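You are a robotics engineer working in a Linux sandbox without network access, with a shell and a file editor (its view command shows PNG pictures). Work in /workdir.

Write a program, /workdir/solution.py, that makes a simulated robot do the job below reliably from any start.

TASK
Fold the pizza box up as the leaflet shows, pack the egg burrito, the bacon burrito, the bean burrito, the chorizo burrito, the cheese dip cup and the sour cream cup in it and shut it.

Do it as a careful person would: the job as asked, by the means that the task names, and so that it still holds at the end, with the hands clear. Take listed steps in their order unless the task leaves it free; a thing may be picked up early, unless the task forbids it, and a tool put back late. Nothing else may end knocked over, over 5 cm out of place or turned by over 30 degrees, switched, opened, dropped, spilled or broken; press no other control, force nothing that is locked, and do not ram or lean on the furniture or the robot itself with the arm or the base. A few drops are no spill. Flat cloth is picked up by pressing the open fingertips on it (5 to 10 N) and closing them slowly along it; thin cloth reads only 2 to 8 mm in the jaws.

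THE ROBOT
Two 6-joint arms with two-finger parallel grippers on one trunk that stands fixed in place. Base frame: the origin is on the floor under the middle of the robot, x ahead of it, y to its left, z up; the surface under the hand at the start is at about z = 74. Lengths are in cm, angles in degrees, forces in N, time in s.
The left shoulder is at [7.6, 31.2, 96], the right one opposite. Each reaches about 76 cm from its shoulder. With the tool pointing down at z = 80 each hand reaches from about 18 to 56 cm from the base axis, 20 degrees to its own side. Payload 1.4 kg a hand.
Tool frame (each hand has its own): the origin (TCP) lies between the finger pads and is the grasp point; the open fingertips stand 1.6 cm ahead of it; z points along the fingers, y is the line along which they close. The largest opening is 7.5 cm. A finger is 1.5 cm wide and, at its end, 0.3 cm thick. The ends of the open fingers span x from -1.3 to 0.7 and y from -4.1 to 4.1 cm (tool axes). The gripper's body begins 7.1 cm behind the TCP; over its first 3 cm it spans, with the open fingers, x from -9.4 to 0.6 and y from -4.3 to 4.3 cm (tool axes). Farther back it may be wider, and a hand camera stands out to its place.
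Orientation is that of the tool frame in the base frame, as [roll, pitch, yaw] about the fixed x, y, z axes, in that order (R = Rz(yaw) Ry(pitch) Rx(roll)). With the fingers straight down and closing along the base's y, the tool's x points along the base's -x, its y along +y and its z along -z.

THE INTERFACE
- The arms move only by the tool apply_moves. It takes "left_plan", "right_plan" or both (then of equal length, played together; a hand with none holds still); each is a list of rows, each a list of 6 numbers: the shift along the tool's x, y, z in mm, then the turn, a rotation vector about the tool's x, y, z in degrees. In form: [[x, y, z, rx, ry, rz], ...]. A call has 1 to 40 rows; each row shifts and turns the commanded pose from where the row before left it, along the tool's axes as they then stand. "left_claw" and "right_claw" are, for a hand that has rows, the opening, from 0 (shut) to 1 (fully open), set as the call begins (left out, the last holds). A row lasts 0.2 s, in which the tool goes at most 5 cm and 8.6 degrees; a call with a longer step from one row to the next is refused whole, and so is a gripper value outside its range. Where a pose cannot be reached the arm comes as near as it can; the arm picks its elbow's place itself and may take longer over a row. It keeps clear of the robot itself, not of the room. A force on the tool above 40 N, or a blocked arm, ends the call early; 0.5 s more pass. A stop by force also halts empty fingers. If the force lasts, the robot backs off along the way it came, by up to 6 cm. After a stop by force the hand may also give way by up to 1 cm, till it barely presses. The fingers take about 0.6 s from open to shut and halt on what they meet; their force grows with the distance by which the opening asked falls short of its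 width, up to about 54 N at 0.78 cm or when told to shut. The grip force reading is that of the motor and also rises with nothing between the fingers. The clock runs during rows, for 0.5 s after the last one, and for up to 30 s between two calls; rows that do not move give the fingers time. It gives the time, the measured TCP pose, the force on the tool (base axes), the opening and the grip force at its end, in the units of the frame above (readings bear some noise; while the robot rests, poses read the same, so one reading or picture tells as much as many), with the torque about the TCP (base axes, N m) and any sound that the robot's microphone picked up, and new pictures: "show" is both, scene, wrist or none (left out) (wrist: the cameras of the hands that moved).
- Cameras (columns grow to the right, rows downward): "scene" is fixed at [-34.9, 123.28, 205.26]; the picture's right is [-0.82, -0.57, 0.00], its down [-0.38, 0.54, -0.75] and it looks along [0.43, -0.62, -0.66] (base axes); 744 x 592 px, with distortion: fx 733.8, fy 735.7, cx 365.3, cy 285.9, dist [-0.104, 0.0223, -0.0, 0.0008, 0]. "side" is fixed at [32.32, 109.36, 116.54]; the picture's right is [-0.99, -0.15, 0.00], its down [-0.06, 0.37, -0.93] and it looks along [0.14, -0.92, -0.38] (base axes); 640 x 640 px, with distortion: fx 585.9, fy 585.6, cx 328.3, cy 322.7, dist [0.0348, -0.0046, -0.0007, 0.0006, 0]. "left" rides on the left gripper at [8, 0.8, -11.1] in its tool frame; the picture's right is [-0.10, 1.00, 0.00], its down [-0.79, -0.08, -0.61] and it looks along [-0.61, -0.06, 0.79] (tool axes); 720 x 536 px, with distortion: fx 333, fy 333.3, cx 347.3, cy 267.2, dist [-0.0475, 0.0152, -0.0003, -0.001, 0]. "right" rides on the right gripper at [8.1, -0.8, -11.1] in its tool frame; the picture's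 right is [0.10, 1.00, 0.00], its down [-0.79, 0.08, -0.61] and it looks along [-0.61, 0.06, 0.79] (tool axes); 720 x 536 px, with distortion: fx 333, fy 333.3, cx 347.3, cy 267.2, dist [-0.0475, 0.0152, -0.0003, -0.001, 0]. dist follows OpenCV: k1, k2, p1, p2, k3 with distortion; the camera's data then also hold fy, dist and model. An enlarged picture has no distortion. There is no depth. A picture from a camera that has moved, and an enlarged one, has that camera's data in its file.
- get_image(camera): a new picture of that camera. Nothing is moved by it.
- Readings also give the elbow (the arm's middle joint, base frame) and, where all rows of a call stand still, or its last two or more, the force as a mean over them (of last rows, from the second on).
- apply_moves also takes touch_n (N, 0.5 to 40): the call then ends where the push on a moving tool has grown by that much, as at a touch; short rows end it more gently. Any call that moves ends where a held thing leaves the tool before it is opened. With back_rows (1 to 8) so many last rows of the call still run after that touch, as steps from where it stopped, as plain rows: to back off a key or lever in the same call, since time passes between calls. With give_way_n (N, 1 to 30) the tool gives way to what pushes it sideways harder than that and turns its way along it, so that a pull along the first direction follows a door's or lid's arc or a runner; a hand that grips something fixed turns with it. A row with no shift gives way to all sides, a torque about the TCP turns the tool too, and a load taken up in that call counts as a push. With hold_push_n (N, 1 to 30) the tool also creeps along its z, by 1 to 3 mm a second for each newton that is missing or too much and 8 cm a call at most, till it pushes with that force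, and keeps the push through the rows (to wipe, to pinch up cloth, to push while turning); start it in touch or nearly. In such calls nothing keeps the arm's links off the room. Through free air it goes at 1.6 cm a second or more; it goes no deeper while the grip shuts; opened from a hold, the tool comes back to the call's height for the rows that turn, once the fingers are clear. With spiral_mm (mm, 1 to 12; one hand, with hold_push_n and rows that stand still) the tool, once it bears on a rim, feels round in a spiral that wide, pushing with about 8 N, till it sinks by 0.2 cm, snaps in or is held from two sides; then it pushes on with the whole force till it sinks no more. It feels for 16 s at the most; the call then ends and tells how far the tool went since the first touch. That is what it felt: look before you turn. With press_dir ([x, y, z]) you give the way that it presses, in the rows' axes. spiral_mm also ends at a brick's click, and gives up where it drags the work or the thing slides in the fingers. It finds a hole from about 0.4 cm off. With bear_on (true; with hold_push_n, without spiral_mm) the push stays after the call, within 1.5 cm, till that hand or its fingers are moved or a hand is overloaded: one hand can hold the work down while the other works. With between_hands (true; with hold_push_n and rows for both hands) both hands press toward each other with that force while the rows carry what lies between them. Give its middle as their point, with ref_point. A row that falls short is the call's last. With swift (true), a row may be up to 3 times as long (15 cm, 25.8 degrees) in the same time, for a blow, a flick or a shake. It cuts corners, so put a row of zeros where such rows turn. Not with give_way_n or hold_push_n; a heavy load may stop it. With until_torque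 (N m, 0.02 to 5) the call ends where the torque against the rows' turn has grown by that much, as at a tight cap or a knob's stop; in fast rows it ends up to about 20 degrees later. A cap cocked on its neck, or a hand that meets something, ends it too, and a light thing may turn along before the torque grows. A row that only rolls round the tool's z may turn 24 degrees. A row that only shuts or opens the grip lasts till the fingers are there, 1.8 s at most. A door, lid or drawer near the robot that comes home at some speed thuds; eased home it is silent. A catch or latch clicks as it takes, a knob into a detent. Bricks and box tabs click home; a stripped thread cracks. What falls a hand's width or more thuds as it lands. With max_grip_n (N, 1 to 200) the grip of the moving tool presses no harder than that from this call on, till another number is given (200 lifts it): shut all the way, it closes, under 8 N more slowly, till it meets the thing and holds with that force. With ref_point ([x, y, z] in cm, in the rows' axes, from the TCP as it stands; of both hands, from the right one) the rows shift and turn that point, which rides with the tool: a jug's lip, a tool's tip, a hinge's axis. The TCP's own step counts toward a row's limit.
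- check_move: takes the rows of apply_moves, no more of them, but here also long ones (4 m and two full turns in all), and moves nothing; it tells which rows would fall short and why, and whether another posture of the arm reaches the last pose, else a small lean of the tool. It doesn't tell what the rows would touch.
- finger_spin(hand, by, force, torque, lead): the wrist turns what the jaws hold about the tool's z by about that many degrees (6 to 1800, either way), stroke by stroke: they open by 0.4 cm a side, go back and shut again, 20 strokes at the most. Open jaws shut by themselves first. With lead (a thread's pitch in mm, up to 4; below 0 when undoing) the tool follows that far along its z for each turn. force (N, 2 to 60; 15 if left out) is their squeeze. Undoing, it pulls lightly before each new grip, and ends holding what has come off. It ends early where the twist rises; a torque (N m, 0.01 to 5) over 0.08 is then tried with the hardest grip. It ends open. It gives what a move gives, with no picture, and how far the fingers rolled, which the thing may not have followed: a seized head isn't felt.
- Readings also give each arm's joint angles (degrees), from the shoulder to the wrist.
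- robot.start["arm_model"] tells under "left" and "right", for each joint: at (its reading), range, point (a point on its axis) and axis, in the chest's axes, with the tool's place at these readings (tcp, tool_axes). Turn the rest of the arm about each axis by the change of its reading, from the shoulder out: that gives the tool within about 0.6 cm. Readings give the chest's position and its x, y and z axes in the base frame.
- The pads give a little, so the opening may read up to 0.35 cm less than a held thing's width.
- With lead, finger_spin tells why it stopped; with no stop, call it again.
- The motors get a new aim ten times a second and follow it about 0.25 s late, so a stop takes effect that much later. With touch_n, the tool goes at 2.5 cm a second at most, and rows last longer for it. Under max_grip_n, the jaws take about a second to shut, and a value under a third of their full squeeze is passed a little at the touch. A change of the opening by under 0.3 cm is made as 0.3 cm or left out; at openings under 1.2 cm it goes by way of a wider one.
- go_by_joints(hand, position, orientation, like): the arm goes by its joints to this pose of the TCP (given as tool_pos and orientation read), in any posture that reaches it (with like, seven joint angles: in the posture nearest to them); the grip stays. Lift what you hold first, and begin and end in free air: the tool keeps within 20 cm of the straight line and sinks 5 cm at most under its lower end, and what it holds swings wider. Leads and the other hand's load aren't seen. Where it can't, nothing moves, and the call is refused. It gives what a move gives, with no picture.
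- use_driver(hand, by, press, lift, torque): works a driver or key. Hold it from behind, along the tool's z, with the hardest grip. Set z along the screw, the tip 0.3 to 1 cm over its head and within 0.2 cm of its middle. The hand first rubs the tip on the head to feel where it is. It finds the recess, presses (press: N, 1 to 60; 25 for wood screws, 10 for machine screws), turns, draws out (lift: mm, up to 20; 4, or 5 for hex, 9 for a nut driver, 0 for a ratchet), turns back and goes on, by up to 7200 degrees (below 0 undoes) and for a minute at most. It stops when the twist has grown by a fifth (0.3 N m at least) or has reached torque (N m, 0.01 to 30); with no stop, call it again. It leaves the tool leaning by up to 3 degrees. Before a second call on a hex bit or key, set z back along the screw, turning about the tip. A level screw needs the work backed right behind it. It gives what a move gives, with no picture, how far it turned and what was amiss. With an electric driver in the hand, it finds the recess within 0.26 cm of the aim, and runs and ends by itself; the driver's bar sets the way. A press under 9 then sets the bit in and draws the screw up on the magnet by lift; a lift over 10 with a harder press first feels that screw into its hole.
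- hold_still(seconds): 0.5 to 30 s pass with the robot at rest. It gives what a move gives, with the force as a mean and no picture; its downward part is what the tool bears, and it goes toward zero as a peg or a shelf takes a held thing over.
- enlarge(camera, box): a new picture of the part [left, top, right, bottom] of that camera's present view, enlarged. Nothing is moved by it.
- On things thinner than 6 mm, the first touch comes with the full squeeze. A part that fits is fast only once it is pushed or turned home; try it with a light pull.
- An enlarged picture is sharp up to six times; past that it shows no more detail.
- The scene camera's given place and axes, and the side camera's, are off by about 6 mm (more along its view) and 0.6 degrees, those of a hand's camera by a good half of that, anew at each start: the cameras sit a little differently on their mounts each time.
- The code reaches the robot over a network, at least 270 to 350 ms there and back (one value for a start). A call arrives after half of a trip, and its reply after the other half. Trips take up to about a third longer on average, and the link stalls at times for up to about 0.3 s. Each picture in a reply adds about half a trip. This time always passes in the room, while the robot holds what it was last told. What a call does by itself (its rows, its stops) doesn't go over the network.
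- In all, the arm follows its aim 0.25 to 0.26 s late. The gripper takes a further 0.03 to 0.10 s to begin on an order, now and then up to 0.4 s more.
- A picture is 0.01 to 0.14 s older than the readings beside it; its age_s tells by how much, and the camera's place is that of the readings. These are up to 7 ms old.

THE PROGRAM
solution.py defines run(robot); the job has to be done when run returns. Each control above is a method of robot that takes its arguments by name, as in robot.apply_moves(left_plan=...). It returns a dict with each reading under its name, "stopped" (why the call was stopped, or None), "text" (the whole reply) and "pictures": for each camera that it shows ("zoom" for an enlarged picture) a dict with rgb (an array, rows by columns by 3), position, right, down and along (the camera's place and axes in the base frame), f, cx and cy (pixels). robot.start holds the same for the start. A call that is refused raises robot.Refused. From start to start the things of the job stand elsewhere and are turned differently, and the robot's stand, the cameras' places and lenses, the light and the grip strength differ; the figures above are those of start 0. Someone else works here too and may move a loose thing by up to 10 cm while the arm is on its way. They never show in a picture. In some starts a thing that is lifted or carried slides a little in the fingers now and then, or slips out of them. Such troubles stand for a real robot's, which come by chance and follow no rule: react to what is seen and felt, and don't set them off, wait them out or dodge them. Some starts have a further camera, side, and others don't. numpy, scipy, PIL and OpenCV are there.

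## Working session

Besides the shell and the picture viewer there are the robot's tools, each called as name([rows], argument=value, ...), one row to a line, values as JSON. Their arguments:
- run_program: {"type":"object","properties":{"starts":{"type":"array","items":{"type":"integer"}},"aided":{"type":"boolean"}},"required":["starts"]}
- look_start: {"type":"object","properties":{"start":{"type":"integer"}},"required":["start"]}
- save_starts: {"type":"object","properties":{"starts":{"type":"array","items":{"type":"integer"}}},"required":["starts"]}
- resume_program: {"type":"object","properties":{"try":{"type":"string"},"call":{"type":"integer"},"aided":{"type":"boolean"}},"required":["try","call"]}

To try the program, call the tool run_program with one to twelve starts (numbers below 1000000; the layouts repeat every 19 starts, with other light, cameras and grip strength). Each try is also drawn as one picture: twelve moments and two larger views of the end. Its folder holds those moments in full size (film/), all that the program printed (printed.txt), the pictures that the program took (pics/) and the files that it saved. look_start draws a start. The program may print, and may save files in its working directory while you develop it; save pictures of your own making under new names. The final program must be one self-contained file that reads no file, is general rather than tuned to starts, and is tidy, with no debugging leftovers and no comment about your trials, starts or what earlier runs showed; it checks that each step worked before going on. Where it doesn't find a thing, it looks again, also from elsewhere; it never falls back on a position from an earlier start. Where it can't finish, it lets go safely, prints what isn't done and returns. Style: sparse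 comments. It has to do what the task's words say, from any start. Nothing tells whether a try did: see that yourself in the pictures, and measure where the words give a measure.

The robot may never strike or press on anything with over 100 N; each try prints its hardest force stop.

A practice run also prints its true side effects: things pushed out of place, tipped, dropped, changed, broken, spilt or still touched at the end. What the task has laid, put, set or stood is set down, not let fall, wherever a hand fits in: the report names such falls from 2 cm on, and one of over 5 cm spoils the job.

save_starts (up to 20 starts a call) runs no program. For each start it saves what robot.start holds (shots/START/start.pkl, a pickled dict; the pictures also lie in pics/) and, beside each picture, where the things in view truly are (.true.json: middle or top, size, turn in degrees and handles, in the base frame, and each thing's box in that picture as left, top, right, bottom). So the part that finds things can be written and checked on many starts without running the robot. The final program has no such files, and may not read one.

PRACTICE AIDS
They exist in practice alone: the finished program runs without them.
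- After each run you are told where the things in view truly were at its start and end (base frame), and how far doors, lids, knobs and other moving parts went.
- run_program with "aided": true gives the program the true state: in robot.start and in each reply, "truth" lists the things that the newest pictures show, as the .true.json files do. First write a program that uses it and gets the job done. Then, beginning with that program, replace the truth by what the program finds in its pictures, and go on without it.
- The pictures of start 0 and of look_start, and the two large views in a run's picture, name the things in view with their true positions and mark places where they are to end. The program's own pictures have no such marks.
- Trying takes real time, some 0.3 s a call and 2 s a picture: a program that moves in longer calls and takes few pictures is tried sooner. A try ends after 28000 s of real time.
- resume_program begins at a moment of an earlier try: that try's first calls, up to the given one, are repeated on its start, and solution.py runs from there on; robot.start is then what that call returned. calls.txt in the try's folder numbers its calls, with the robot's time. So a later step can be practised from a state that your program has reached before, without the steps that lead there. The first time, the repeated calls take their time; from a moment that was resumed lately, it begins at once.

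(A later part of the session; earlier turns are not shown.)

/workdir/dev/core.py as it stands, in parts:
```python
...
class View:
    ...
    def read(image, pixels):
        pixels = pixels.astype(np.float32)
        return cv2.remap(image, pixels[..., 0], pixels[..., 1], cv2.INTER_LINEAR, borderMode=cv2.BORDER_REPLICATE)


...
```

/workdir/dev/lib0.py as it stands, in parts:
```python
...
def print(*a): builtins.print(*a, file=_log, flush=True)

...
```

```bash
cd /workdir; dev/lg 076_start2 345:490 | cut -c1-200
```

```text
== 076_start2
#345 set_grip<lift_off l tip=[-10.1 8.3 1.6] F=[-0.2 -0.1 -0.6] w=4.00 g=0
#346 lift_off<front_wall l tip=[-9.9 8.2 7.5] F=[-0.3 -0.6 1.3] w=4.00 g=0
#351 LOOK r [(213, 19), (311, 26)] [36.9 0.7 1.9] b=[0. 0. -0.1] fs=80 ns=81 ffe=77 nfe=80 nbe=-2 front=45 inner=2 | TRUE [35.8 1.5 3. ] t0 ns=85 ffe=76 nfe=81 front=43 top=3
STEP locking the front wall #351 t=883 cpu=116
 choose front_way r 1.5 z=[-0.41, 0.22, -0.88] x=[-0.91, -0.13, 0.39]
 choose press_way l 1.8 z=[0.0, 0.0, -1.0] x=[0.0, 1.0, 0.0]
#354 press<lock_front l tip=[-0.3 13.5 0.3] F=[-1.3 0.1 -19.9] w=0.00 g=38
#356 AIM r [(157, 18)] [36.6 0.9 1.8] b=[0. -0. 0.1] fs=80 ns=85 ffe=77 nfe=80 nbe=-2 front=43 inner=2 | TRUE [35.8 1.5 3. ] t0 nfe=81 nbe=-6 front=43 top=3
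#358 lock_front [fs=78 ns=85 ffe=76 nfe=90 nbe=-6 front=90 top=6 inner=4 back=3]<logged r tip=[-6.1 -13.3 10.2] F=[-0.5 1.9 -1.2] w=6.60 g=0
#360 lock_front [fs=78 ns=85 ffe=76 nfe=119 nbe=-6 front=94 top=35 inner=13]<logged r tip=[-5.9 -10.7 7.9] F=[-0.6 3.8 -3.1] w=6.58 g=0
#362 lock_front [fs=78 ns=80 ffe=76 nfe=115 nbe=-6 front=94 top=57 inner=19]<logged r tip=[-6. -9.9 6. ] F=[-2.7 1.9 -11. ] w=6.60 g=0
#364 lock_front [fs=78 ns=82 ffe=76 nfe=115 nbe=-6 front=93 top=57 inner=24]<logged r tip=[-6.1 -9.5 5.8] F=[-4.4 -1. -16.6] w=5.63 g=2
#366 lock_front [fs=78 ns=83 ffe=76 nfe=115 nbe=-6 front=92 top=57 inner=29]<logged r tip=[-6.1 -9.1 5.7] F=[-3.6 -3.6 -16.5] w=4.60 g=3
#368 lock_front [fs=78 ns=85 ffe=76 nfe=96 nbe=-6 front=91 top=62 inner=34]<logged r tip=[-6.4 -9.7 6. ] F=[-3.4 0.4 -13.2] w=1.94 g=6
#370 lock_front [fs=78 ns=85 ffe=76 nfe=96 nbe=-6 front=91 top=63 inner=27]<logged r tip=[-6.7 -10.1 6.2] F=[-2.9 1. -13. ] w=0.79 g=0
#372 lock_front [fs=78 ns=86 ffe=76 nfe=97 nbe=-6 front=91 top=67 inner=28]<logged r tip=[-6.9 -10.1 5.8] F=[-7.9 1.8 -22.2] w=0.79 g=0
#374 lock_front [fs=78 ns=86 ffe=76 nfe=97 nbe=-6 front=91 top=68 inner=28]<logged r tip=[-7.1 -10.1 5.6] F=[-11.4 2.3 -27.5] w=0.79 g=0
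 TXT 375 ['stopped in row 5 (right hand): the force on the tool passed its limit at 40 N (the readings are from after the stop); the commanded pose is now the measured one']
PRINT locking the front wall: a stop made both hands give way
#376 lift_off<let_go r tip=[-7.2 -9.9 6.4] F=[-0.3 -0.1 0.6] w=0.79 g=0
#377 set_grip<lift_off r tip=[-7.2 -9.9 6.3] F=[-0.5 -0.1 0.9] w=4.51 g=0
#378 lift_off<let_go r tip=[-7.3 -9.9 11.2] F=[0.8 -1. 4.2] w=4.51 g=0
#379 lift_off<let_go l tip=[0.2 13.4 0.5] F=[-0.1 0.1 0.2] w=0.00 g=38
#380 lift_off<let_go l tip=[0.1 13.3 6.5] F=[-0.6 0.8 0. ] w=0.00 g=39
#388 LOOK r [(281, 1), (264, 32)] [36.6 6.2 -0.2] b=[0. 0. -0.] fs=81 ns=86 ffe=78 nfe=80 nbe=-3 front=57 top=10 inner=46 | TRUE [35.6 7. 1. ] t0 ns=85 ffe=82 nfe=84 front=53 top=39 inner=19
STEP locking the front wall #388 t=971 cpu=123
 choose front_way r 1.5 z=[-0.41, 0.24, -0.88] x=[-0.91, -0.1, 0.39]
 choose press_way l 1.8 z=[0.0, 0.0, -1.0] x=[-0.87, -0.5, 0.0]
#391 press<lock_front l tip=[-0.2 13.3 0.3] F=[-1.4 -0.2 -19.4] w=0.00 g=38
#393 AIM r [(158, 31)] [36.3 6.1 -0. ] b=[0. 0. 0.1] fs=84 ns=87 ffe=78 nfe=80 nbe=-3 front=56 top=10 inner=46 | TRUE [35.6 7. 1. ] t0 nfe=84 nbe=-6 front=53 top=39 inner=19
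#395 lock_front [fs=83 ns=84 ffe=82 nfe=89 nbe=-6 front=86 top=46 inner=22]<logged r tip=[-5.9 -10. 7.6] F=[-0.2 0.9 -0.9] w=6.60 g=0
#397 lock_front [fs=83 ns=84 ffe=82 nfe=92 nbe=-6 front=88 top=55 inner=43]<logged r tip=[-5.8 -9.2 5.2] F=[-0.6 0.1 -4.4] w=6.62 g=1
#399 lock_front [fs=83 ns=85 ffe=82 nfe=94 nbe=-6 front=90 top=57 inner=60]<logged r tip=[-6. -9.5 3.7] F=[-1.1 -1.9 -6.2] w=6.62 g=1
#401 lock_front [fs=83 ns=87 ffe=82 nfe=89 nbe=-6 front=88 top=66 inner=75]<logged r tip=[-5.9 -10.2 2.8] F=[-0.6 -2.4 -4.7] w=5.63 g=2
#403 lock_front [fs=83 ns=87 ffe=82 nfe=89 nbe=-6 front=88 top=66 inner=86]<logged r tip=[-5.9 -10.5 2.5] F=[-0.3 -3. -4.2] w=4.58 g=2
#405 lock_front [fs=83 ns=88 ffe=82 nfe=90 nbe=-6 front=90 top=69 inner=111]<logged r tip=[-6.1 -10.1 2.7] F=[-0.1 -0.5 -0.8] w=0.88 g=23
#407 lock_front [fs=83 ns=88 ffe=82 nfe=90 nbe=-6 front=90 top=69 inner=111]<logged r tip=[-6.1 -10.1 2.7] F=[-0.1 -0.4 -0.8] w=0.88 g=24
#409 lock_front [fs=83 ns=88 ffe=82 nfe=90 nbe=-6 front=90 top=69 inner=111]<logged r tip=[-6.1 -10.1 2.4] F=[-3.7 0.5 -8.8] w=0.88 g=23
#411 lock_front [fs=83 ns=88 ffe=82 nfe=90 nbe=-6 front=90 top=69 inner=111]<logged r tip=[-6.3 -10.2 2.3] F=[-6.4 0.8 -13.7] w=0.88 g=23
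#413 lock_front [fs=83 ns=88 ffe=82 nfe=90 nbe=-6 front=90 top=70 inner=110]<logged r tip=[-6.4 -10.2 2. ] F=[-8.8 1.1 -18.2] w=0.88 g=23
#415 lock_front [fs=83 ns=88 ffe=82 nfe=90 nbe=-6 front=90 top=70 inner=110]<logged r tip=[-6.5 -10.3 1.7] F=[-10.7 1.3 -21.4] w=0.88 g=22
 TXT 416 ['heard: click, click']
#416 set_grip<lock_front r tip=[-6.6 -10.7 1.6] F=[-10.9 1.7 -21.5] w=1.98 g=0
#417 lift_off<lock_front r tip=[-6.1 -10.5 2.6] F=[-1.9 0.5 -3.6] w=1.98 g=0
#418 set_grip<lift_off r tip=[-6.1 -10.5 2.6] F=[-1.8 0.4 -3.5] w=3.96 g=0
#419 lift_off<lock_front r tip=[-6.2 -10.5 7.5] F=[0.8 0.4 0.5] w=3.98 g=0
#420 lift_off<lock_front l tip=[-0. 13.3 0.4] F=[0.1 0.3 -0.7] w=0.00 g=38
#421 lift_off<lock_front l tip=[0. 13.2 6.3] F=[-0.1 0.5 -0.1] w=0.00 g=38
#426 LOOK r [(329, 21), (222, 5)] [36.6 6.3 -0. ] b=[0. 0. -0.1] fs=90 ns=85 ffe=80 fbe=2 nfe=83 nbe=-5 front=89 top=89 inner=88 | TRUE [35.5 7. 1. ] t0 ns=89 nfe=90 nbe=-6 front=90 top=88 inner=92
STAGE fold_lid #426 t=1044
STEP folding the back ears #426 t=1044 cpu=128
 choose pinch_way l 2.0 z=[0.0, 0.0, -1.0] x=[0.08, -1.0, 0.0]
 choose pinch_way l 2.1 z=[0.01, -0.28, -0.96] x=[-0.03, 0.96, -0.28]
 choose pinch_way l 2.0 z=[0.0, 0.0, -1.0] x=[0.08, -1.0, 0.0]
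 choose pinch_way l 2.1 z=[0.01, -0.28, -0.96] x=[-0.03, 0.96, -0.28]
 choose press_way r -39.1 z=[-0.2, 0.35, -0.91] x=[-0.87, -0.5, -0.0]
#427 set_grip<travel r tip=[-11.2 -1.7 17.6] F=[0.2 0.2 -0.1] w=0.00 g=39
#429 press<square_up r tip=[4.8 -6.1 1. ] F=[-0.7 1.5 -15.6] w=0.00 g=40
 choose pinch_way l 2.0 z=[0.0, 0.0, -1.0] x=[0.08, -1.0, 0.0]
#431 AIM l [(76, 77)] [36.9 6.5 0.9] b=[-0. -0. -0.2] fs=90 ns=90 ffe=90 fbe=2 nfe=90 front=90 top=90 inner=90 | TRUE [35.7 7. 1. ] t6 fs=89 ffe=90 nfe=90 nbe=-6 front=90 top=88 inner=92 back=2
#432 pinch_fold<square_up l tip=[-10.9 14.2 2.8] F=[0.5 0.8 1.4] w=4.47 g=0
#433 pinch_fold<square_up l tip=[-10.8 14.2 2.7] F=[0.1 1.3 3.9] w=0.33 g=21
#434 pinch_fold<square_up l tip=[-8.1 6.5 2.7] F=[0.5 1.3 0.9] w=0.29 g=20
#435 pinch_fold<square_up l tip=[-6.2 10.6 2.6] F=[0. 1.2 2.5] w=0.26 g=18
#436 set_grip<pinch_fold l tip=[-6.3 10.6 2.6] F=[0.1 1. 2.6] w=2.46 g=0
#437 pinch_fold<square_up l tip=[-6.2 10.7 7.9] F=[-0.2 0.5 -0.3] w=2.46 g=0
 choose pinch_way l 1.8 z=[-0.0, -0.0, -1.0] x=[-0.05, 1.0, 0.0]
#439 AIM l [(85, 103)] [36.9 6.5 0.9] b=[-0. -0. -0.2] fs=90 ns=90 ffe=90 fbe=2 nfe=90 nbe=82 front=90 top=90 inner=90 | TRUE [35.5 6.8 3. ] t6 fs=89 ffe=90 nfe=90 front=90 top=84 inner=95 back=2
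#440 pinch_fold<square_up l tip=[9.8 14. 2.9] F=[0.4 0.3 -0.2] w=4.47 g=0
#441 pinch_fold<square_up l tip=[9.7 14. 2.8] F=[0.3 0.2 0.2] w=0.24 g=22
#442 pinch_fold<square_up l tip=[7.7 7.5 3. ] F=[0.7 -0.8 -0.8] w=0.31 g=20
#443 pinch_fold<square_up l tip=[6.3 10.7 3. ] F=[0.3 0.2 -0.4] w=0.26 g=19
#444 set_grip<pinch_fold l tip=[6.3 10.8 3. ] F=[0.3 0.2 -0.4] w=2.46 g=0
#445 pinch_fold<square_up l tip=[6.5 10.6 7.7] F=[0.2 0.4 1.2] w=2.46 g=0
#446 lift_off<square_up r tip=[5.7 -5.8 1.2] F=[0.1 0.1 -1.9] w=0.00 g=40
#447 lift_off<square_up r tip=[5.6 -6. 6.5] F=[0.3 -0.2 -0.3] w=0.00 g=39
#452 LOOK l [(259, 8), (269, 2)] [37.3 5.9 6.2] b=[-0. -0. -0.2] fs=90 ns=90 ffe=90 fbe=78 nfe=90 nbe=81 front=90 top=90 inner=90 | TRUE [36.5 6.3 7. ] t0 fs=89 ns=89 fbe=73 nbe=76 front=90 top=84 inn
 spot [39. -11. 0.]
STEP moving the box #452 t=1129 cpu=135
 spot [39. -11. 0.]
 choose wall_way l 2.4 z=[0.0, 0.0, -1.0] x=[-0.11, 0.99, 0.0]
 choose wall_way r 2.5 z=[0.0, 0.0, -1.0] x=[-0.99, -0.11, 0.0]
#455 AIM r [(157, 29)] [37.4 5.5 6.4] b=[-0. 0. 0.1] fs=90 ns=90 ffe=90 fbe=78 nfe=90 nbe=81 front=90 top=90 inner=90 | TRUE [36.5 6.3 7. ] t0 fs=89 ns=89 ffe=90 nfe=90 front=90 top=84 inner=95
#456 grip_wall<shift_box r tip=[0.1 -10.6 2.1] F=[0.2 -0.1 -0.3] w=4.00 g=0
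#457 grip_wall<shift_box r tip=[0.1 -10.7 1.9] F=[-0.1 -0.2 0.3] w=0.88 g=36
#458 carry<shift_box r tip=[-1.4 -27.2 1.9] F=[0.1 0.1 0.3] w=0.88 g=36
#459 lift_off<shift_box r tip=[0. -10.7 1.9] F=[0.2 -0. 0.1] w=0.88 g=36
#460 set_grip<lift_off r tip=[0. -10.6 1.9] F=[0.1 -0. 0.1] w=3.98 g=0
#461 lift_off<shift_box r tip=[0.1 -10.8 7.8] F=[-0.2 0.2 0. ] w=3.98 g=0
#465 LOOK r [(301, 6), (344, 1)] [38.9 -11. 0.2] b=[0. 0. -0.1] fs=90 ns=90 ffe=90 fbe=75 nfe=90 nbe=81 front=90 top=90 inner=90 | TRUE [38.3 -10.2 2. ] t0 fs=89 ns=89 ffe=90 nfe=90 nbe=76 front=90 to
 spot [39. -11. 0.]
STEP raising the back wall #465 t=1171 cpu=139
 choose raise_lid l 1.8 z=[0.24, -0.87, -0.42] x=[-0.97, -0.26, 0.0]
 choose wall_way r 2.5 z=[0.0, 0.0, -1.0] x=[-1.0, -0.0, 0.0]
#467 AIM r [(144, 20)] [38.9 -11.2 0.9] b=[-0. 0. 0.2] fs=90 ns=90 ffe=90 fbe=75 nfe=90 nbe=81 front=90 top=90 inner=90 | TRUE [38.3 -10.2 2. ] t0 fs=89 ns=89 ffe=90 nfe=90 nbe=76 front=90 top=83 inne
#468 grip_wall<hold_front r tip=[-0. -10.7 1.8] F=[0.3 0. 1.4] w=3.98 g=0
#469 grip_wall<hold_front r tip=[-0.1 -10.8 1.7] F=[0.2 0. 1.9] w=0.88 g=37
#472 raise_lid [fs=89 ns=89 ffe=90 fbe=73 nfe=90 nbe=76 front=90 top=82 inner=98]<logged r tip=[0. -11.7 1.8] F=[0.2 1. 0.7] w=0.88 g=36
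#474 raise_lid [fs=89 ns=89 ffe=90 fbe=73 nfe=90 nbe=76 front=90 top=82 inner=98 lid=-2]<logged l tip=[0.2 38.1 5.2] F=[-1. 1.4 1. ] w=0.00 g=39
#476 raise_lid [fs=89 ns=89 ffe=90 fbe=73 nfe=90 nbe=76 front=90 top=82 inner=98 lid=7]<logged r tip=[0.2 -10.8 1.6] F=[-0.1 0.4 -5.7] w=0.88 g=37
#478 raise_lid [fs=89 ns=89 ffe=90 fbe=73 nfe=90 nbe=76 front=90 top=82 inner=98 lid=7]<logged l tip=[-0.5 10.4 27.9] F=[0.2 -1.2 -0.8] w=0.00 g=39
#480 raise_lid [fs=89 ns=89 ffe=90 fbe=73 nfe=90 nbe=76 front=90 top=82 inner=98 lid=7]<logged l tip=[0.7 45.2 6.4] F=[-0.7 0.8 0.5] w=0.00 g=39
#486 LOOK l [(316, 36), (269, 33), (220, 27)] [39.2 -11.8 1.4] b=[0. -0. -0.3] fs=89 ns=88 ffe=88 fbe=74 nfe=89 nbe=97 front=87 top=86 inner=83 back=7 lid=2 | TRUE [38.5 -10.7 3. ] t0 fs=89 ns=89 ffe=
STEP folding the near wing #486 t=1226 cpu=145
 spot [42.2 -11.8 -10.6]
#487 carry<lid_edge r tip=[0.8 -10.2 1.6] F=[0.1 0.4 -7.5] w=0.88 g=36
```

```bash
cd /workdir; dev/m 076_start2 467:486 4 400; ls runs/076_start2 | head -30; ls runs/076_start2/film
```

```text
/workdir/runs/076_start2 9
calls.txt
film
film.png
insp_0130.pkl
insp_0162.pkl
insp_0198.pkl
insp_0231.pkl
insp_0243.pkl
insp_0303.pkl
insp_0330.pkl
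insp_0351.pkl
insp_0388.pkl
insp_0426.pkl
insp_0452.pkl
insp_0465.pkl
insp_0486.pkl
insp_0491.pkl
insp_0503.pkl
insp_0510.pkl
insp_0522.pkl
insp_0527.pkl
insp_0539.pkl
insp_0556.pkl
insp_0618.pkl
insp_0668.pkl
insp_0694.pkl
insp_0787.pkl
log.txt
look_0004.pkl
look_0006.pkl
00_0s.png
01_73s.png
02_126s.png
03_221s.png
04_310s.png
05_490s.png
06_681s.png
07_992s.png
08_1162s.png
09_1443s.png
10_1685s.png
11_1968s.png
```

View /tmp/a.png

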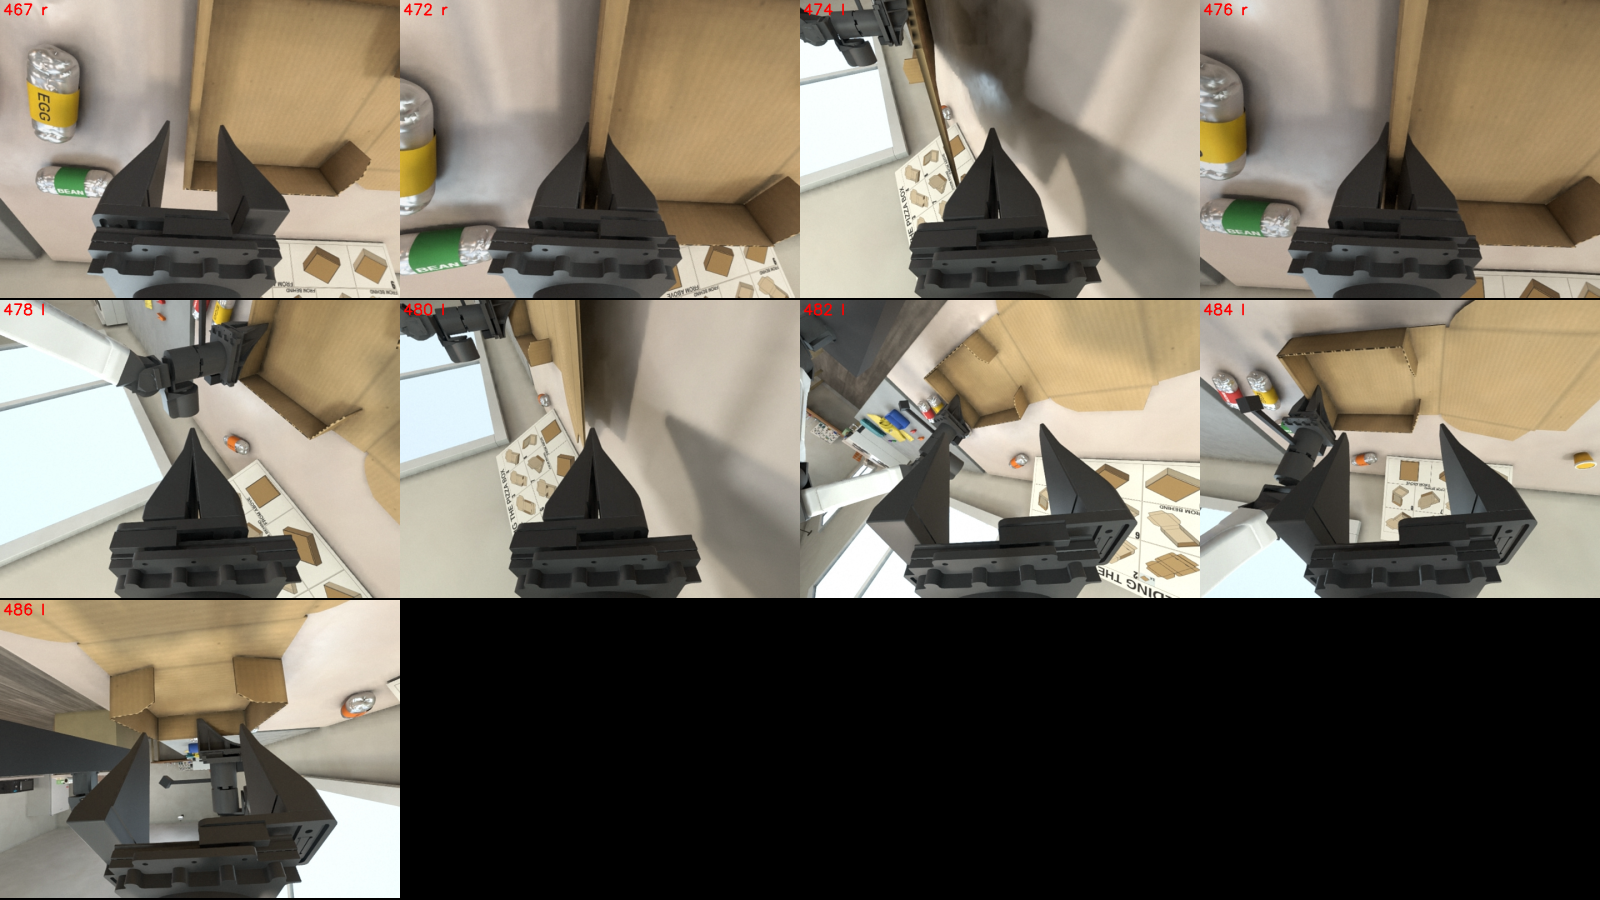

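```bash
cd /workdir; dev/lg 076_start0 0:330 'STEP|LOOK|PRINT|TXT|STOP|GAVE|choose|spot|TUNE|transfer|carry|drag|press' | cut -c1-210 | head -70
```

```text
== 076_start0
TUNE True 8 [45.5 11.2 0.4] [0.1 -0.9 0.5 0.6 0.2 0.4] [-0.2 -0.3 0. ] [11.9 0.5 0. 0. ] [0.1 -0.5 -0.1 1.6 1.9 0.6] [-0.7 -0.1 0. ] [10.9 1.5 0. 0. ] | TRUE [45.6 11.3 0. ] t0
TUNE True 16 [45.6 11.2 0.2] [0.1 0.1 -0.5 0.9 0.1 0.2] [-0.2 -0.3 0. ] [11.9 0.5 0. 0. ] [0.1 0.4 -0.8 1.8 1.8 0.5] [-0.7 -0.2 -0. ] [10.9 1.5 0. 0. ] | TRUE [45.6 11.3 0. ] t0
STEP clearing the table #48 t=137 cpu=33
 transfer egg burrito right 3.0 from [49.5 -29.5 146.2] to [44. -34. 180.]
#52 take<transfer r tip=[3.5 -40.9 5. ] F=[-0.5 0.1 -0.6] w=6.21 g=0
#57 take<transfer r tip=[3.6 -41.1 1.3] F=[-0.2 0.3 -0.3] w=6.21 g=0
#58 take<transfer r tip=[3.4 -41.2 0.9] F=[-0.1 0.3 1.1] w=4.02 g=9
#59 take<transfer r tip=[3.3 -41.1 3.3] F=[0.2 0.1 2.6] w=4.02 g=9
#61 settle<transfer r tip=[-2.1 -45.3 3.5] F=[0.4 0.3 2.7] w=4.02 g=10
#62 settle<transfer r tip=[-2. -45.2 3.9] F=[0.4 0.3 2.5] w=4.02 g=10
#63 settle<transfer r tip=[-1.8 -45.2 4. ] F=[0.1 0.4 2.4] w=4.02 g=9
#64 transfer<set_aside r tip=[-1.7 -45.2 1.2] F=[-0.1 0.3 1.4] w=4.02 g=9
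#65 set_grip<transfer r tip=[-1.7 -45.2 1.2] F=[-0. 0.4 1.4] w=6.02 g=0
#66 transfer<set_aside r tip=[-1.7 -45.2 8.4] F=[-0. 0.4 0.4] w=6.02 g=0
STEP clearing the table #66 t=171 cpu=35
 transfer bacon burrito right 3.0 from [32.3 -22.7 72.4] to [42. -44. 0.]
#69 take<transfer r tip=[-13. -33.8 4.9] F=[-0.2 0.1 0.4] w=6.22 g=0
#71 take<transfer r tip=[-13.1 -33.9 0.9] F=[-0.1 0.1 -0. ] w=6.22 g=0
#72 take<transfer r tip=[-13.2 -34. 0.8] F=[-0.2 0.3 1.2] w=4.11 g=5
#73 take<transfer r tip=[-13. -33.9 3.9] F=[-0. 0.3 0.9] w=4.11 g=4
#75 settle<transfer r tip=[-3.6 -55.3 3.8] F=[-0.4 0.2 1.3] w=4.11 g=4
#76 settle<transfer r tip=[-3.8 -55.2 3.8] F=[-0.2 0.2 2.3] w=4.11 g=5
#77 settle<transfer r tip=[-3.9 -55.1 3.8] F=[-0.1 0.1 2.9] w=4.11 g=4
#78 settle<transfer r tip=[-4.1 -55. 4.2] F=[0.3 -0.1 2. ] w=4.11 g=5
#79 transfer<set_aside r tip=[-4.2 -55. 1.4] F=[-0.3 0.2 0.4] w=4.11 g=4
#80 set_grip<transfer r tip=[-4.3 -55. 1.3] F=[0. 0.1 1.1] w=6.11 g=0
#81 transfer<set_aside r tip=[-4.1 -55.1 8.4] F=[0.1 0.1 0.7] w=6.11 g=0
STEP raising the side walls #81 t=202 cpu=38
 choose wedge_plan l -0.5 z=[0.21, -0.17, -0.96] x=[-0.03, -0.98, 0.17]
 choose wedge_plan r -149.1 z=[0.18, 0.5, -0.85] x=[0.11, -0.87, -0.49]
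 choose wedge_plan l -338.2 z=[-0.18, -0.5, -0.85] x=[0.11, -0.87, 0.49]
 choose wedge_plan r -504.9 z=[-0.18, 0.5, -0.85] x=[0.1, 0.87, 0.49]
 choose wedge_plan l -0.5 z=[0.21, -0.17, -0.96] x=[-0.03, -0.98, 0.17]
 choose wedge_plan r -149.1 z=[0.18, 0.5, -0.85] x=[0.11, -0.87, -0.49]
 choose wedge_plan l -338.2 z=[-0.18, -0.5, -0.85] x=[0.11, -0.87, 0.49]
 choose wedge_plan r -504.9 z=[-0.18, 0.5, -0.85] x=[0.1, 0.87, 0.49]
#115 LOOK l [(297, 10), (235, 2)] [44.3 13.3 1.8] b=[0. -0. 0.1] | TRUE [44.1 13.7 2. ] t0
STEP raising the side walls #115 t=271 cpu=42
 choose wedge_plan l 0.0 z=[0.21, -0.08, -0.97] x=[0.01, -1.0, 0.09]
 choose wedge_plan r -169.3 z=[0.16, 0.51, -0.85] x=[0.13, -0.86, -0.49]
 choose wedge_plan l -232.5 z=[-0.16, -0.51, -0.85] x=[0.13, -0.86, 0.49]
 choose wedge_plan r -515.4 z=[-0.2, 0.49, -0.85] x=[0.08, 0.87, 0.49]
 choose wedge_plan l 0.0 z=[0.21, -0.08, -0.97] x=[0.01, -1.0, 0.09]
 choose wedge_plan r -169.3 z=[0.16, 0.51, -0.85] x=[0.13, -0.86, -0.49]
 choose wedge_plan l -232.5 z=[-0.16, -0.51, -0.85] x=[0.13, -0.86, 0.49]
 choose wedge_plan r -515.4 z=[-0.2, 0.49, -0.85] x=[0.08, 0.87, 0.49]
#150 LOOK l [(338, 8), (233, 1)] [44.7 14.8 2.5] b=[0. -0. 0.1] | TRUE [44.4 15. 3. ] t0
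STEP raising the side walls #150 t=346 cpu=46
 choose wedge_plan l 0.0 z=[0.21, -0.08, -0.97] x=[0.02, -1.0, 0.09]
 choose wedge_plan r -243.9 z=[0.16, 0.51, -0.85] x=[0.14, -0.86, -0.49]
 choose wedge_plan l -243.5 z=[-0.16, -0.51, -0.85] x=[0.14, -0.86, 0.49]
 choose wedge_plan r -584.5 z=[-0.2, 0.49, -0.85] x=[0.07, 0.87, 0.49]
 choose wedge_plan l 0.0 z=[0.21, -0.08, -0.97] x=[0.02, -1.0, 0.09]
 choose wedge_plan r -243.9 z=[0.16, 0.51, -0.85] x=[0.14, -0.86, -0.49]
 choose wedge_plan l -243.5 z=[-0.16, -0.51, -0.85] x=[0.14, -0.86, 0.49]
 choose wedge_plan r -584.5 z=[-0.2, 0.49, -0.85] x=[0.07, 0.87, 0.49]
#183 LOOK l [(211, 3), (342, 30)] [42.6 18.9 0. ] b=[-0. -0. -0.1] | TRUE [42.5 19.3 0. ] t0
STEP raising the side walls #183 t=426 cpu=50
 choose wedge_plan l 0.6 z=[0.21, 0.0, -0.98] x=[0.0, -1.0, 0.0]
 choose wedge_plan r -219.4 z=[0.18, 0.5, -0.85] x=[0.1, -0.87, -0.49]
 choose wedge_plan l -166.0 z=[-0.18, -0.5, -0.85] x=[0.1, -0.87, 0.49]
 choose wedge_plan r -499.1 z=[-0.18, 0.5, -0.85] x=[0.1, 0.87, 0.49]
 choose wedge_plan l 0.6 z=[0.21, 0.0, -0.98] x=[0.0, -1.0, 0.0]
 choose wedge_plan r -219.4 z=[0.18, 0.5, -0.85] x=[0.1, -0.87, -0.49]
 choose wedge_plan l -166.0 z=[-0.18, -0.5, -0.85] x=[0.1, -0.87, 0.49]
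 choose wedge_plan r -499.1 z=[-0.18, 0.5, -0.85] x=[0.1, 0.87, 0.49]
#218 LOOK l [(234, 4), (359, 27)] [43.5 19.4 1.1] b=[-0. 0. -0.2] | TRUE [43.3 19.7 1. ] t0
STEP raising the side walls #218 t=501 cpu=54
 choose wedge_plan l 0.6 z=[0.21, 0.0, -0.98] x=[0.02, -1.0, 0.0]
```

```bash
cd /workdir; dev/lg 076_start9 0:330 'STEP|LOOK|PRINT|TXT|STOP|GAVE|choose|spot|TUNE|transfer|carry|drag|press' | cut -c1-210 | head -60
```

```text
== 076_start9
TUNE True 8 [41.4 8.9 7. ] [-0.4 -0.9 0.1 -2.2 -1.3 1.4] [-0.4 -0. 0.4] [14.7 2.8 0. 0. ] [-0.9 -1.3 0.6 -1.9 -0.9 1.2] [0. 0. 0.] [11.3 4.1 0. 0. ] | TRUE [40.2 9. 7. ] t0
TUNE True 16 [41.6 9. 7. ] [-0.7 -0.3 -0.5 -2.1 -1.5 1.1] [-0.4 -0. 0.4] [14.7 2.8 0. 0. ] [-0.9 0.3 -0.6 -1.6 -0.7 1.1] [0.2 -0.2 -0.1] [11.3 4.1 0. 0. ] | TRUE [40.2 9. 7. ] t0
STEP clearing the table #49 t=145 cpu=31
 transfer egg burrito right 3.0 from [34.9 -23.4 89.3] to [40. -46. 0.]
#53 take<transfer r tip=[-10.2 -31.3 4.9] F=[0.2 0.1 0. ] w=6.19 g=0
#56 take<transfer r tip=[-10.2 -31.3 1. ] F=[0.1 0.2 -0.1] w=6.19 g=0
#57 take<transfer r tip=[-10.1 -31.3 0.8] F=[-0.2 0.4 1.6] w=4.03 g=10
#58 take<transfer r tip=[-10.1 -31.3 3.9] F=[-0.1 0.3 0.7] w=4.03 g=10
#60 settle<transfer r tip=[-8.4 -54.3 3.8] F=[0.1 0.2 1.2] w=4.03 g=10
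#61 settle<transfer r tip=[-8.2 -54.4 4. ] F=[0.1 -0. 1.4] w=4.03 g=10
#62 transfer<set_aside r tip=[-8.4 -54.2 1. ] F=[0.1 0. 1.3] w=4.03 g=10
#63 set_grip<transfer r tip=[-8.4 -54.2 1. ] F=[0.1 0. 1.3] w=6.02 g=0
#64 transfer<set_aside r tip=[-8.3 -54.3 8.2] F=[-0. -0.1 0.4] w=6.02 g=0
STEP clearing the table #64 t=187 cpu=35
 transfer bean burrito right 3.0 from [54.9 -25.9 96.3] to [54. -38. 90.]
#67 take<transfer r tip=[9.1 -35.9 5.2] F=[0.4 -0.6 -0.6] w=6.22 g=0
#72 take<transfer r tip=[9.2 -36.3 1.3] F=[-0.1 -0.5 0.1] w=6.22 g=0
#73 take<transfer r tip=[9. -36.3 0.8] F=[0. -0.3 1.4] w=4.03 g=9
#74 take<transfer r tip=[8.7 -36. 3.1] F=[0.3 0. 2.8] w=4.03 g=9
#76 settle<transfer r tip=[6.2 -47.9 3.3] F=[0.1 0. 2.3] w=4.03 g=10
#77 settle<transfer r tip=[6.5 -48. 4. ] F=[0.3 -0.2 1.7] w=4.03 g=9
#78 transfer<set_aside r tip=[6.5 -48. 1.1] F=[0.2 -0.2 1.4] w=4.03 g=9
#79 set_grip<transfer r tip=[6.6 -48. 1.1] F=[0. -0.2 1.4] w=6.02 g=0
#80 transfer<set_aside r tip=[6.7 -48. 8.2] F=[-0.2 -0.2 0.9] w=6.02 g=0
STEP raising the side walls #80 t=218 cpu=37
 choose wedge_plan l 0.2 z=[0.22, -0.15, -0.96] x=[-0.08, 0.98, -0.17]
 choose wedge_plan r -5.5 z=[0.12, 0.52, -0.85] x=[0.21, -0.85, -0.49]
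 choose wedge_plan l -4.0 z=[-0.17, -0.28, -0.94] x=[0.17, -0.95, 0.25]
 choose wedge_plan r -426.8 z=[-0.24, 0.47, -0.85] x=[-0.0, 0.87, 0.49]
 choose wedge_plan l 0.2 z=[0.22, -0.15, -0.96] x=[-0.08, 0.98, -0.17]
 choose wedge_plan r -5.5 z=[0.12, 0.52, -0.85] x=[0.21, -0.85, -0.49]
 choose wedge_plan l -4.0 z=[-0.17, -0.28, -0.94] x=[0.17, -0.95, 0.25]
 choose wedge_plan r -426.8 z=[-0.24, 0.47, -0.85] x=[-0.0, 0.87, 0.49]
 TXT 100 ["left hand out of reach, approached as far as the arm can: row 1 (row 1: the arm would meet the robot's body; short by 0.4 cm and 1.0 degrees)"]
PRINT raising the side walls: the left hand could not reach its aim
#108 LOOK r [(321, 8), (348, 6)] [43. 9.2 5.5] b=[-0. 0. 0.2] | TRUE [41.5 9.1 6. ] t0
STEP raising the side walls #108 t=273 cpu=41
 choose wedge_plan l -0.0 z=[0.22, -0.24, -0.94] x=[-0.04, 0.97, -0.25]
 choose wedge_plan r -86.1 z=[0.13, 0.51, -0.85] x=[0.19, -0.85, -0.49]
 choose wedge_plan l -61.1 z=[-0.13, -0.51, -0.85] x=[0.19, -0.85, 0.49]
 choose wedge_plan r -471.1 z=[-0.23, 0.48, -0.85] x=[0.02, 0.87, 0.49]
 choose wedge_plan l -0.0 z=[0.22, -0.24, -0.94] x=[-0.04, 0.97, -0.25]
 choose wedge_plan r -86.1 z=[0.13, 0.51, -0.85] x=[0.19, -0.85, -0.49]
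 choose wedge_plan l -61.1 z=[-0.13, -0.51, -0.85] x=[0.19, -0.85, 0.49]
 choose wedge_plan r -471.1 z=[-0.23, 0.48, -0.85] x=[0.02, 0.87, 0.49]
 TXT 131 ["left hand out of reach, approached as far as the arm can: row 1 (row 1: the arm would meet the robot's body; short by 0.4 cm and 1.0 degrees)"]
PRINT raising the side walls: the left hand could not reach its aim
#139 LOOK r [(310, 8), (322, 4)] [42.6 9.1 5.1] b=[-0. 0. 0.2] | TRUE [41.1 9.1 5. ] t0
STEP raising the side walls #139 t=334 cpu=44
 choose wedge_plan l -0.0 z=[0.22, -0.24, -0.94] x=[-0.03, 0.97, -0.25]
 choose wedge_plan r -40.5 z=[0.13, 0.51, -0.85] x=[0.18, -0.85, -0.49]
 choose wedge_plan l -48.4 z=[-0.13, -0.51, -0.85] x=[0.18, -0.85, 0.49]
 choose wedge_plan r -438.5 z=[-0.22, 0.48, -0.85] x=[0.03, 0.87, 0.49]
 choose wedge_plan l -0.0 z=[0.22, -0.24, -0.94] x=[-0.03, 0.97, -0.25]
 choose wedge_plan r -40.5 z=[0.13, 0.51, -0.85] x=[0.18, -0.85, -0.49]
 choose wedge_plan l -48.4 z=[-0.13, -0.51, -0.85] x=[0.18, -0.85, 0.49]
 choose wedge_plan r -438.5 z=[-0.22, 0.48, -0.85] x=[0.03, 0.87, 0.49]
 TXT 162 ["left hand out of reach, approached as far as the arm can: row 1 (row 1: the arm would meet the robot's body; short by 0.4 cm and 1.0 degrees)"]
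PRINT raising the side walls: the left hand could not reach its aim
```

```bash
cd /workdir; cat > /tmp/w.py <<'EOF'
import re,glob,sys
for d in sorted(glob.glob(f'/workdir/runs/{sys.argv[1]}_start*')):
    L=open(d+'/log.txt').read().split('\n'); print(d[-8:])
    i=0
    while i<len(L):
        if L[i].startswith('STEP raising the side'):
            j=i+1
            while j<len(L) and not L[j].startswith(('STEP','STAGE')): j+=1
            seg=L[i:j]; ch=[l for l in seg if 'choose wedge_plan' in l]
            w=[l for l in seg if 'catch_edge' in l and 'tip=' in l and 'travel' not in l]
            if w:
                arm=re.search(r' ([lr]) tip',w[0]).group(1); tip=re.search(r'tip=(\[.*?\])',w[0]).group(1)
                c=max([l for l in ch[-4:] if f'wedge_plan {arm} ' in l],key=lambda l:float(l.split()[3]))
                look=[l for l in seg if 'LOOK' in l]
                print(' ',L[i].split()[5],arm,tip,c.split('wedge_plan')[1][2:],'|',look[-1].split('TRUE')[1] if look else '', 'REACH' if any('reach' in l for l in seg) else '','STOP' if any('stopped' in l for l in seg) else '')
            i=j
        else: i+=1
EOF
python3 /tmp/w.py 076; dev/lg 076_start0 81:115 '.' 'choose|travel' | cut -c1-160
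```

```text
6_start0
  #81 l [-13.9   2.9   1.9]  -0.5 z=[0.21, -0.17, -0.96] x=[-0.03, -0.98, 0.17] |  [44.1 13.7  2. ] t0   
  #115 l [-13.7   2.9   1.7]  0.0 z=[0.21, -0.08, -0.97] x=[0.01, -1.0, 0.09] |  [44.4 15.   3. ] t0   
  #150 l [-13.8   3.1   1.7]  0.0 z=[0.21, -0.08, -0.97] x=[0.02, -1.0, 0.09] |  [42.5 19.3  0. ] t0   
  #183 l [-14.1   0.    1.6]  0.6 z=[0.21, 0.0, -0.98] x=[0.0, -1.0, 0.0] |  [43.3 19.7  1. ] t0   
  #218 l [-14.    0.1   1.5]  0.6 z=[0.21, 0.0, -0.98] x=[0.02, -1.0, 0.0] |  [44.4 21.   1. ] t0   
  #251 l [-14.    0.    1.6]  0.4 z=[0.21, 0.0, -0.98] x=[0.02, -1.0, 0.0] |  [44.3 22.   2. ] t0   
  #285 l [-14.    0.1   1.6]  0.6 z=[0.21, 0.01, -0.98] x=[0.03, -1.0, 0.0] |  [41.6 24.7 -3. ] t0   
  #319 l [-13.9   0.1   1.6]  0.6 z=[0.21, -0.01, -0.98] x=[-0.05, -1.0, 0.0] |  [41.5 24.7 -3. ] t0  REACH 
  #342 l [-13.9   0.2   1.8]  0.6 z=[0.21, -0.01, -0.98] x=[0.06, 1.0, 0.0] |  [41.4 24.7 -3. ] t0  REACH 
  #366 l [-13.8  -0.1   1.6]  0.6 z=[0.21, -0.01, -0.98] x=[-0.06, -1.0, 0.0] |  [41.2 24.7 -3. ] t0  REACH 
  #390 l [-13.8   0.1   1.7]  0.6 z=[0.21, -0.01, -0.98] x=[0.06, 1.0, 0.0] |  [41.1 24.7 -3. ] t0  REACH 
  #413 l [-13.6   0.3   1.8]  0.6 z=[0.21, -0.01, -0.98] x=[0.06, 1.0, 0.0] |  [41.1 24.7 -4. ] t0  REACH 
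_start10
  #63 l [-13.7  -0.8   1.9]  0.2 z=[0.26, -0.08, -0.96] x=[-0.36, 0.92, -0.17] |  [40.4  0.6 26. ] t0 ns=74  STOP
  #98 l [13.5  2.8  2.2]  -0.6 z=[-0.03, -0.39, -0.92] x=[-0.46, 0.82, -0.33] |  [38.9  2.6 23. ] t0 fs=15 ns=73  STOP
  #128 l [13.5  6.3  2. ]  -0.5 z=[-0.13, -0.24, -0.96] x=[-0.4, 0.9, -0.17] |  [37.3  2.5 21. ] t0 fs=74 ns=72  STOP
6_start2
  #96 l [-13.6  -0.6   2. ]  0.2 z=[0.23, -0.14, -0.96] x=[-0.12, 0.98, -0.17] |  [38.5 10.  12. ] t0   
  #130 l [-13.4  -0.5   1.7]  0.4 z=[0.22, -0.05, -0.97] x=[-0.18, 0.98, -0.09] |  [37.6  9.5 12. ] t0   
  #162 l [-13.4   0.1   1.9]  0.5 z=[0.2, 0.04, -0.98] x=[-0.2, 0.98, 0.0] |  [38.5 10.4 13. ] t0 ns=74  STOP
  #198 l [13.2  7.   1.9]  -0.1 z=[-0.2, -0.04, -0.98] x=[0.21, -0.98, 0.0] |  [39.6 10.1 16. ] t0 fs=74 ns=73  STOP
6_start3
  #79 r [13.5 -7.1  2. ]  -0.1 z=[-0.21, 0.01, -0.98] x=[-0.03, -1.0, 0.0] |  [30.5 -3.5 -1. ] t0 fs=72  STOP
  #123 l [-13.4  -0.7   1.8]  -0.0 z=[0.22, -0.05, -0.97] x=[-0.16, 0.98, -0.09] |  [37.9  1.  11. ] t0 fs=71 ns=73  STOP
6_start4
  #92 r [-13.6   0.5   1.9]  -0.0 z=[0.25, 0.21, -0.94] x=[-0.14, -0.96, -0.25] |  [ 39.7   1.5 -10. ] t0 ns=71  
  #124 r [13.2 -2.9  1.4]  0.0 z=[-0.21, 0.09, -0.97] x=[0.01, 1.0, 0.09] |  [33.  -3.1  1. ] t0 ns=70  
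  #164 r [13.2 -6.9  2. ]  -0.1 z=[-0.21, 0.0, -0.98] x=[0.02, 1.0, 0.0] |  [36.9 -1.7 -1. ] t0 fs=72 ns=70  STOP
6_start9
  #80 l [-13.7  -0.6   2. ]  0.2 z=[0.22, -0.15, -0.96] x=[-0.08, 0.98, -0.17] |  [41.5  9.1  6. ] t0  REACH 
  #108 l [-13.8  -0.5   1.8]  -0.0 z=[0.22, -0.24, -0.94] x=[-0.04, 0.97, -0.25] |  [41.1  9.1  5. ] t0  REACH 
  #139 l [-13.9  -0.3   1.7]  -0.0 z=[0.22, -0.24, -0.94] x=[-0.03, 0.97, -0.25] |  [41.2  9.2  5. ] t0  REACH 
  #170 l [-13.6  -0.5   2. ]  -0.0 z=[0.22, -0.24, -0.94] x=[-0.03, 0.97, -0.25] |  [41.3  9.3  4. ] t0  REACH 
  #201 l [-13.9  -0.3   1.7]  -0.1 z=[0.22, -0.24, -0.94] x=[-0.01, 0.97, -0.25] |  [41.3  9.3  4. ] t0  REACH 
  #232 l [-13.8  -0.5   1.9]  -0.2 z=[0.22, -0.25, -0.94] x=[-0.0, 0.97, -0.25] |  [41.1  9.1  2. ] t0  REACH 
  #263 l [-13.8  -0.4   1.9]  -0.3 z=[0.2, -0.34, -0.92] x=[0.05, 0.94, -0.33] |  [41.4  9.1  1. ] t0  REACH 
  #294 l [-13.9  -0.5   2. ]  -0.3 z=[0.2, -0.34, -0.92] x=[0.06, 0.94, -0.33] |  [41.5  9.   1. ] t0  REACH 
  #325 l [-14.1  -0.3   1.6]  -0.3 z=[0.2, -0.34, -0.92] x=[0.06, 0.94, -0.33] |  [41.7  8.8  0. ] t0  REACH 
  #356 l [-13.9   6.4   1.8]  -0.4 z=[0.21, -0.09, -0.97] x=[-0.02, -1.0, 0.09] |  [41.3  8.9  0. ] t0  REACH 
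  #387 l [-13.8  -0.4   2. ]  -0.3 z=[0.19, -0.34, -0.92] x=[0.08, 0.94, -0.33] |  [41.4  8.8  0. ] t0  REACH 
  #418 l [-13.9   6.3   1.7]  -0.3 z=[0.21, -0.09, -0.97] x=[-0.03, -1.0, 0.09] |  REACH STOP
== 076_start0
#81 transfer<set_aside r tip=[-4.1 -55.1 8.4] F=[0.1 0.1 0.7] w=6.11 g=0
STEP raising the side walls #81 t=202 cpu=38
#84 AIM l [(151, 25)] [45.6 11.1 0.1] b=[0. 0. -0.] | TRUE [45.6 11.3 0. ] t0
#85 catch_edge<wedge l tip=[-13.9 2.9 1.9] F=[-0. -0. -0.1] w=6.50 g=0
#86 catch_edge<wedge l tip=[-13.9 3. 0.8] F=[3.5 -4.8 -13.8] w=6.48 g=0
#87 catch_edge<wedge l tip=[-13.5 3.1 0.6] F=[5.7 -2.4 -9.5] w=6.53 g=2
#88 catch_edge<wedge l tip=[-13.4 3.1 0.7] F=[6.9 -2.8 -10.1] w=6.54 g=1
#89 catch_edge<wedge l tip=[-8.9 3. 2. ] F=[2.2 -1.6 -4.9] w=6.50 g=0
#90 catch_edge<wedge l tip=[-9.3 3.9 0.5] F=[-0.4 2. -13.6] w=6.46 g=0
#91 catch_edge<wedge l tip=[-9.3 3.9 0.5] F=[-0.7 2.1 -13.5] w=6.46 g=0
#92 catch_edge<wedge l tip=[-9.3 3.9 0.5] F=[-0.6 2. -14.1] w=6.46 g=0
#93 catch_edge<wedge l tip=[-9.2 3.9 0.4] F=[-0.5 1.9 -14.2] w=6.46 g=0
#94 catch_edge<wedge l tip=[-9.2 3.9 0.4] F=[-0.5 2. -14.1] w=6.48 g=0
#95 catch_edge<wedge l tip=[-9.2 4. 0.4] F=[-0.4 1.9 -14.1] w=6.48 g=0
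#96 catch_edge<wedge l tip=[-9.2 3.9 0.4] F=[-0.5 2. -13.9] w=6.48 g=0
#97 catch_edge<wedge l tip=[-9.2 3.9 0.3] F=[-0.3 2. -13.8] w=6.48 g=0
#98 catch_edge<wedge l tip=[-9.2 3.9 0.3] F=[-0.4 2. -13.9] w=6.48 g=0
#99 catch_edge<wedge l tip=[-9.2 3.9 0.3] F=[-0.2 2. -13.7] w=6.48 g=0
#100 catch_edge<wedge l tip=[-9.2 3.9 0.3] F=[-0.3 2.1 -13.5] w=6.48 g=0
#101 catch_edge<wedge l tip=[-9.2 3.9 0.3] F=[-0.3 2.2 -13.2] w=6.50 g=0
#102 wedge<side_wall l tip=[-9. 4.1 0.3] F=[0.1 1.5 -14.4] w=4.90 g=2
#103 wedge<side_wall l tip=[-8.1 4.7 0.4] F=[1.9 1.6 -6.5] w=0.00 g=34
#104 wedge<side_wall l tip=[-12.2 5.1 0.5] F=[-2.4 2.4 -11.6] w=7.15 g=0
#105 wedge<side_wall l tip=[-12.4 6. 0.3] F=[-4. 2.6 -9.5] w=4.03 g=1
#106 wedge<side_wall l tip=[-11.3 6.2 0.6] F=[0.8 1.2 -4.2] w=0.00 g=29
#107 wedge<side_wall l tip=[-11.2 6.2 0.5] F=[2.1 1.1 -5.7] w=0.00 g=28
#108 wedge<side_wall l tip=[-11.4 6.3 1.9] F=[-0.3 0.2 0.6] w=0.00 g=29
#109 lift_off<wedge l tip=[-11.5 6.2 1.8] F=[-0.2 0.6 1.3] w=0.00 g=28
#110 set_grip<lift_off l tip=[-11.5 6.3 1.8] F=[-0.3 0.3 0.8] w=5.47 g=0
#111 lift_off<wedge l tip=[-11.5 6.2 7.9] F=[0.1 0.5 1.1] w=5.47 g=0
#115 LOOK l [(297, 10), (235, 2)] [44.3 13.3 1.8] b=[0. -0. 0.1] | TRUE [44.1 13.7 2. ] t0
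STEP raising the side walls #115 t=271 cpu=42
```

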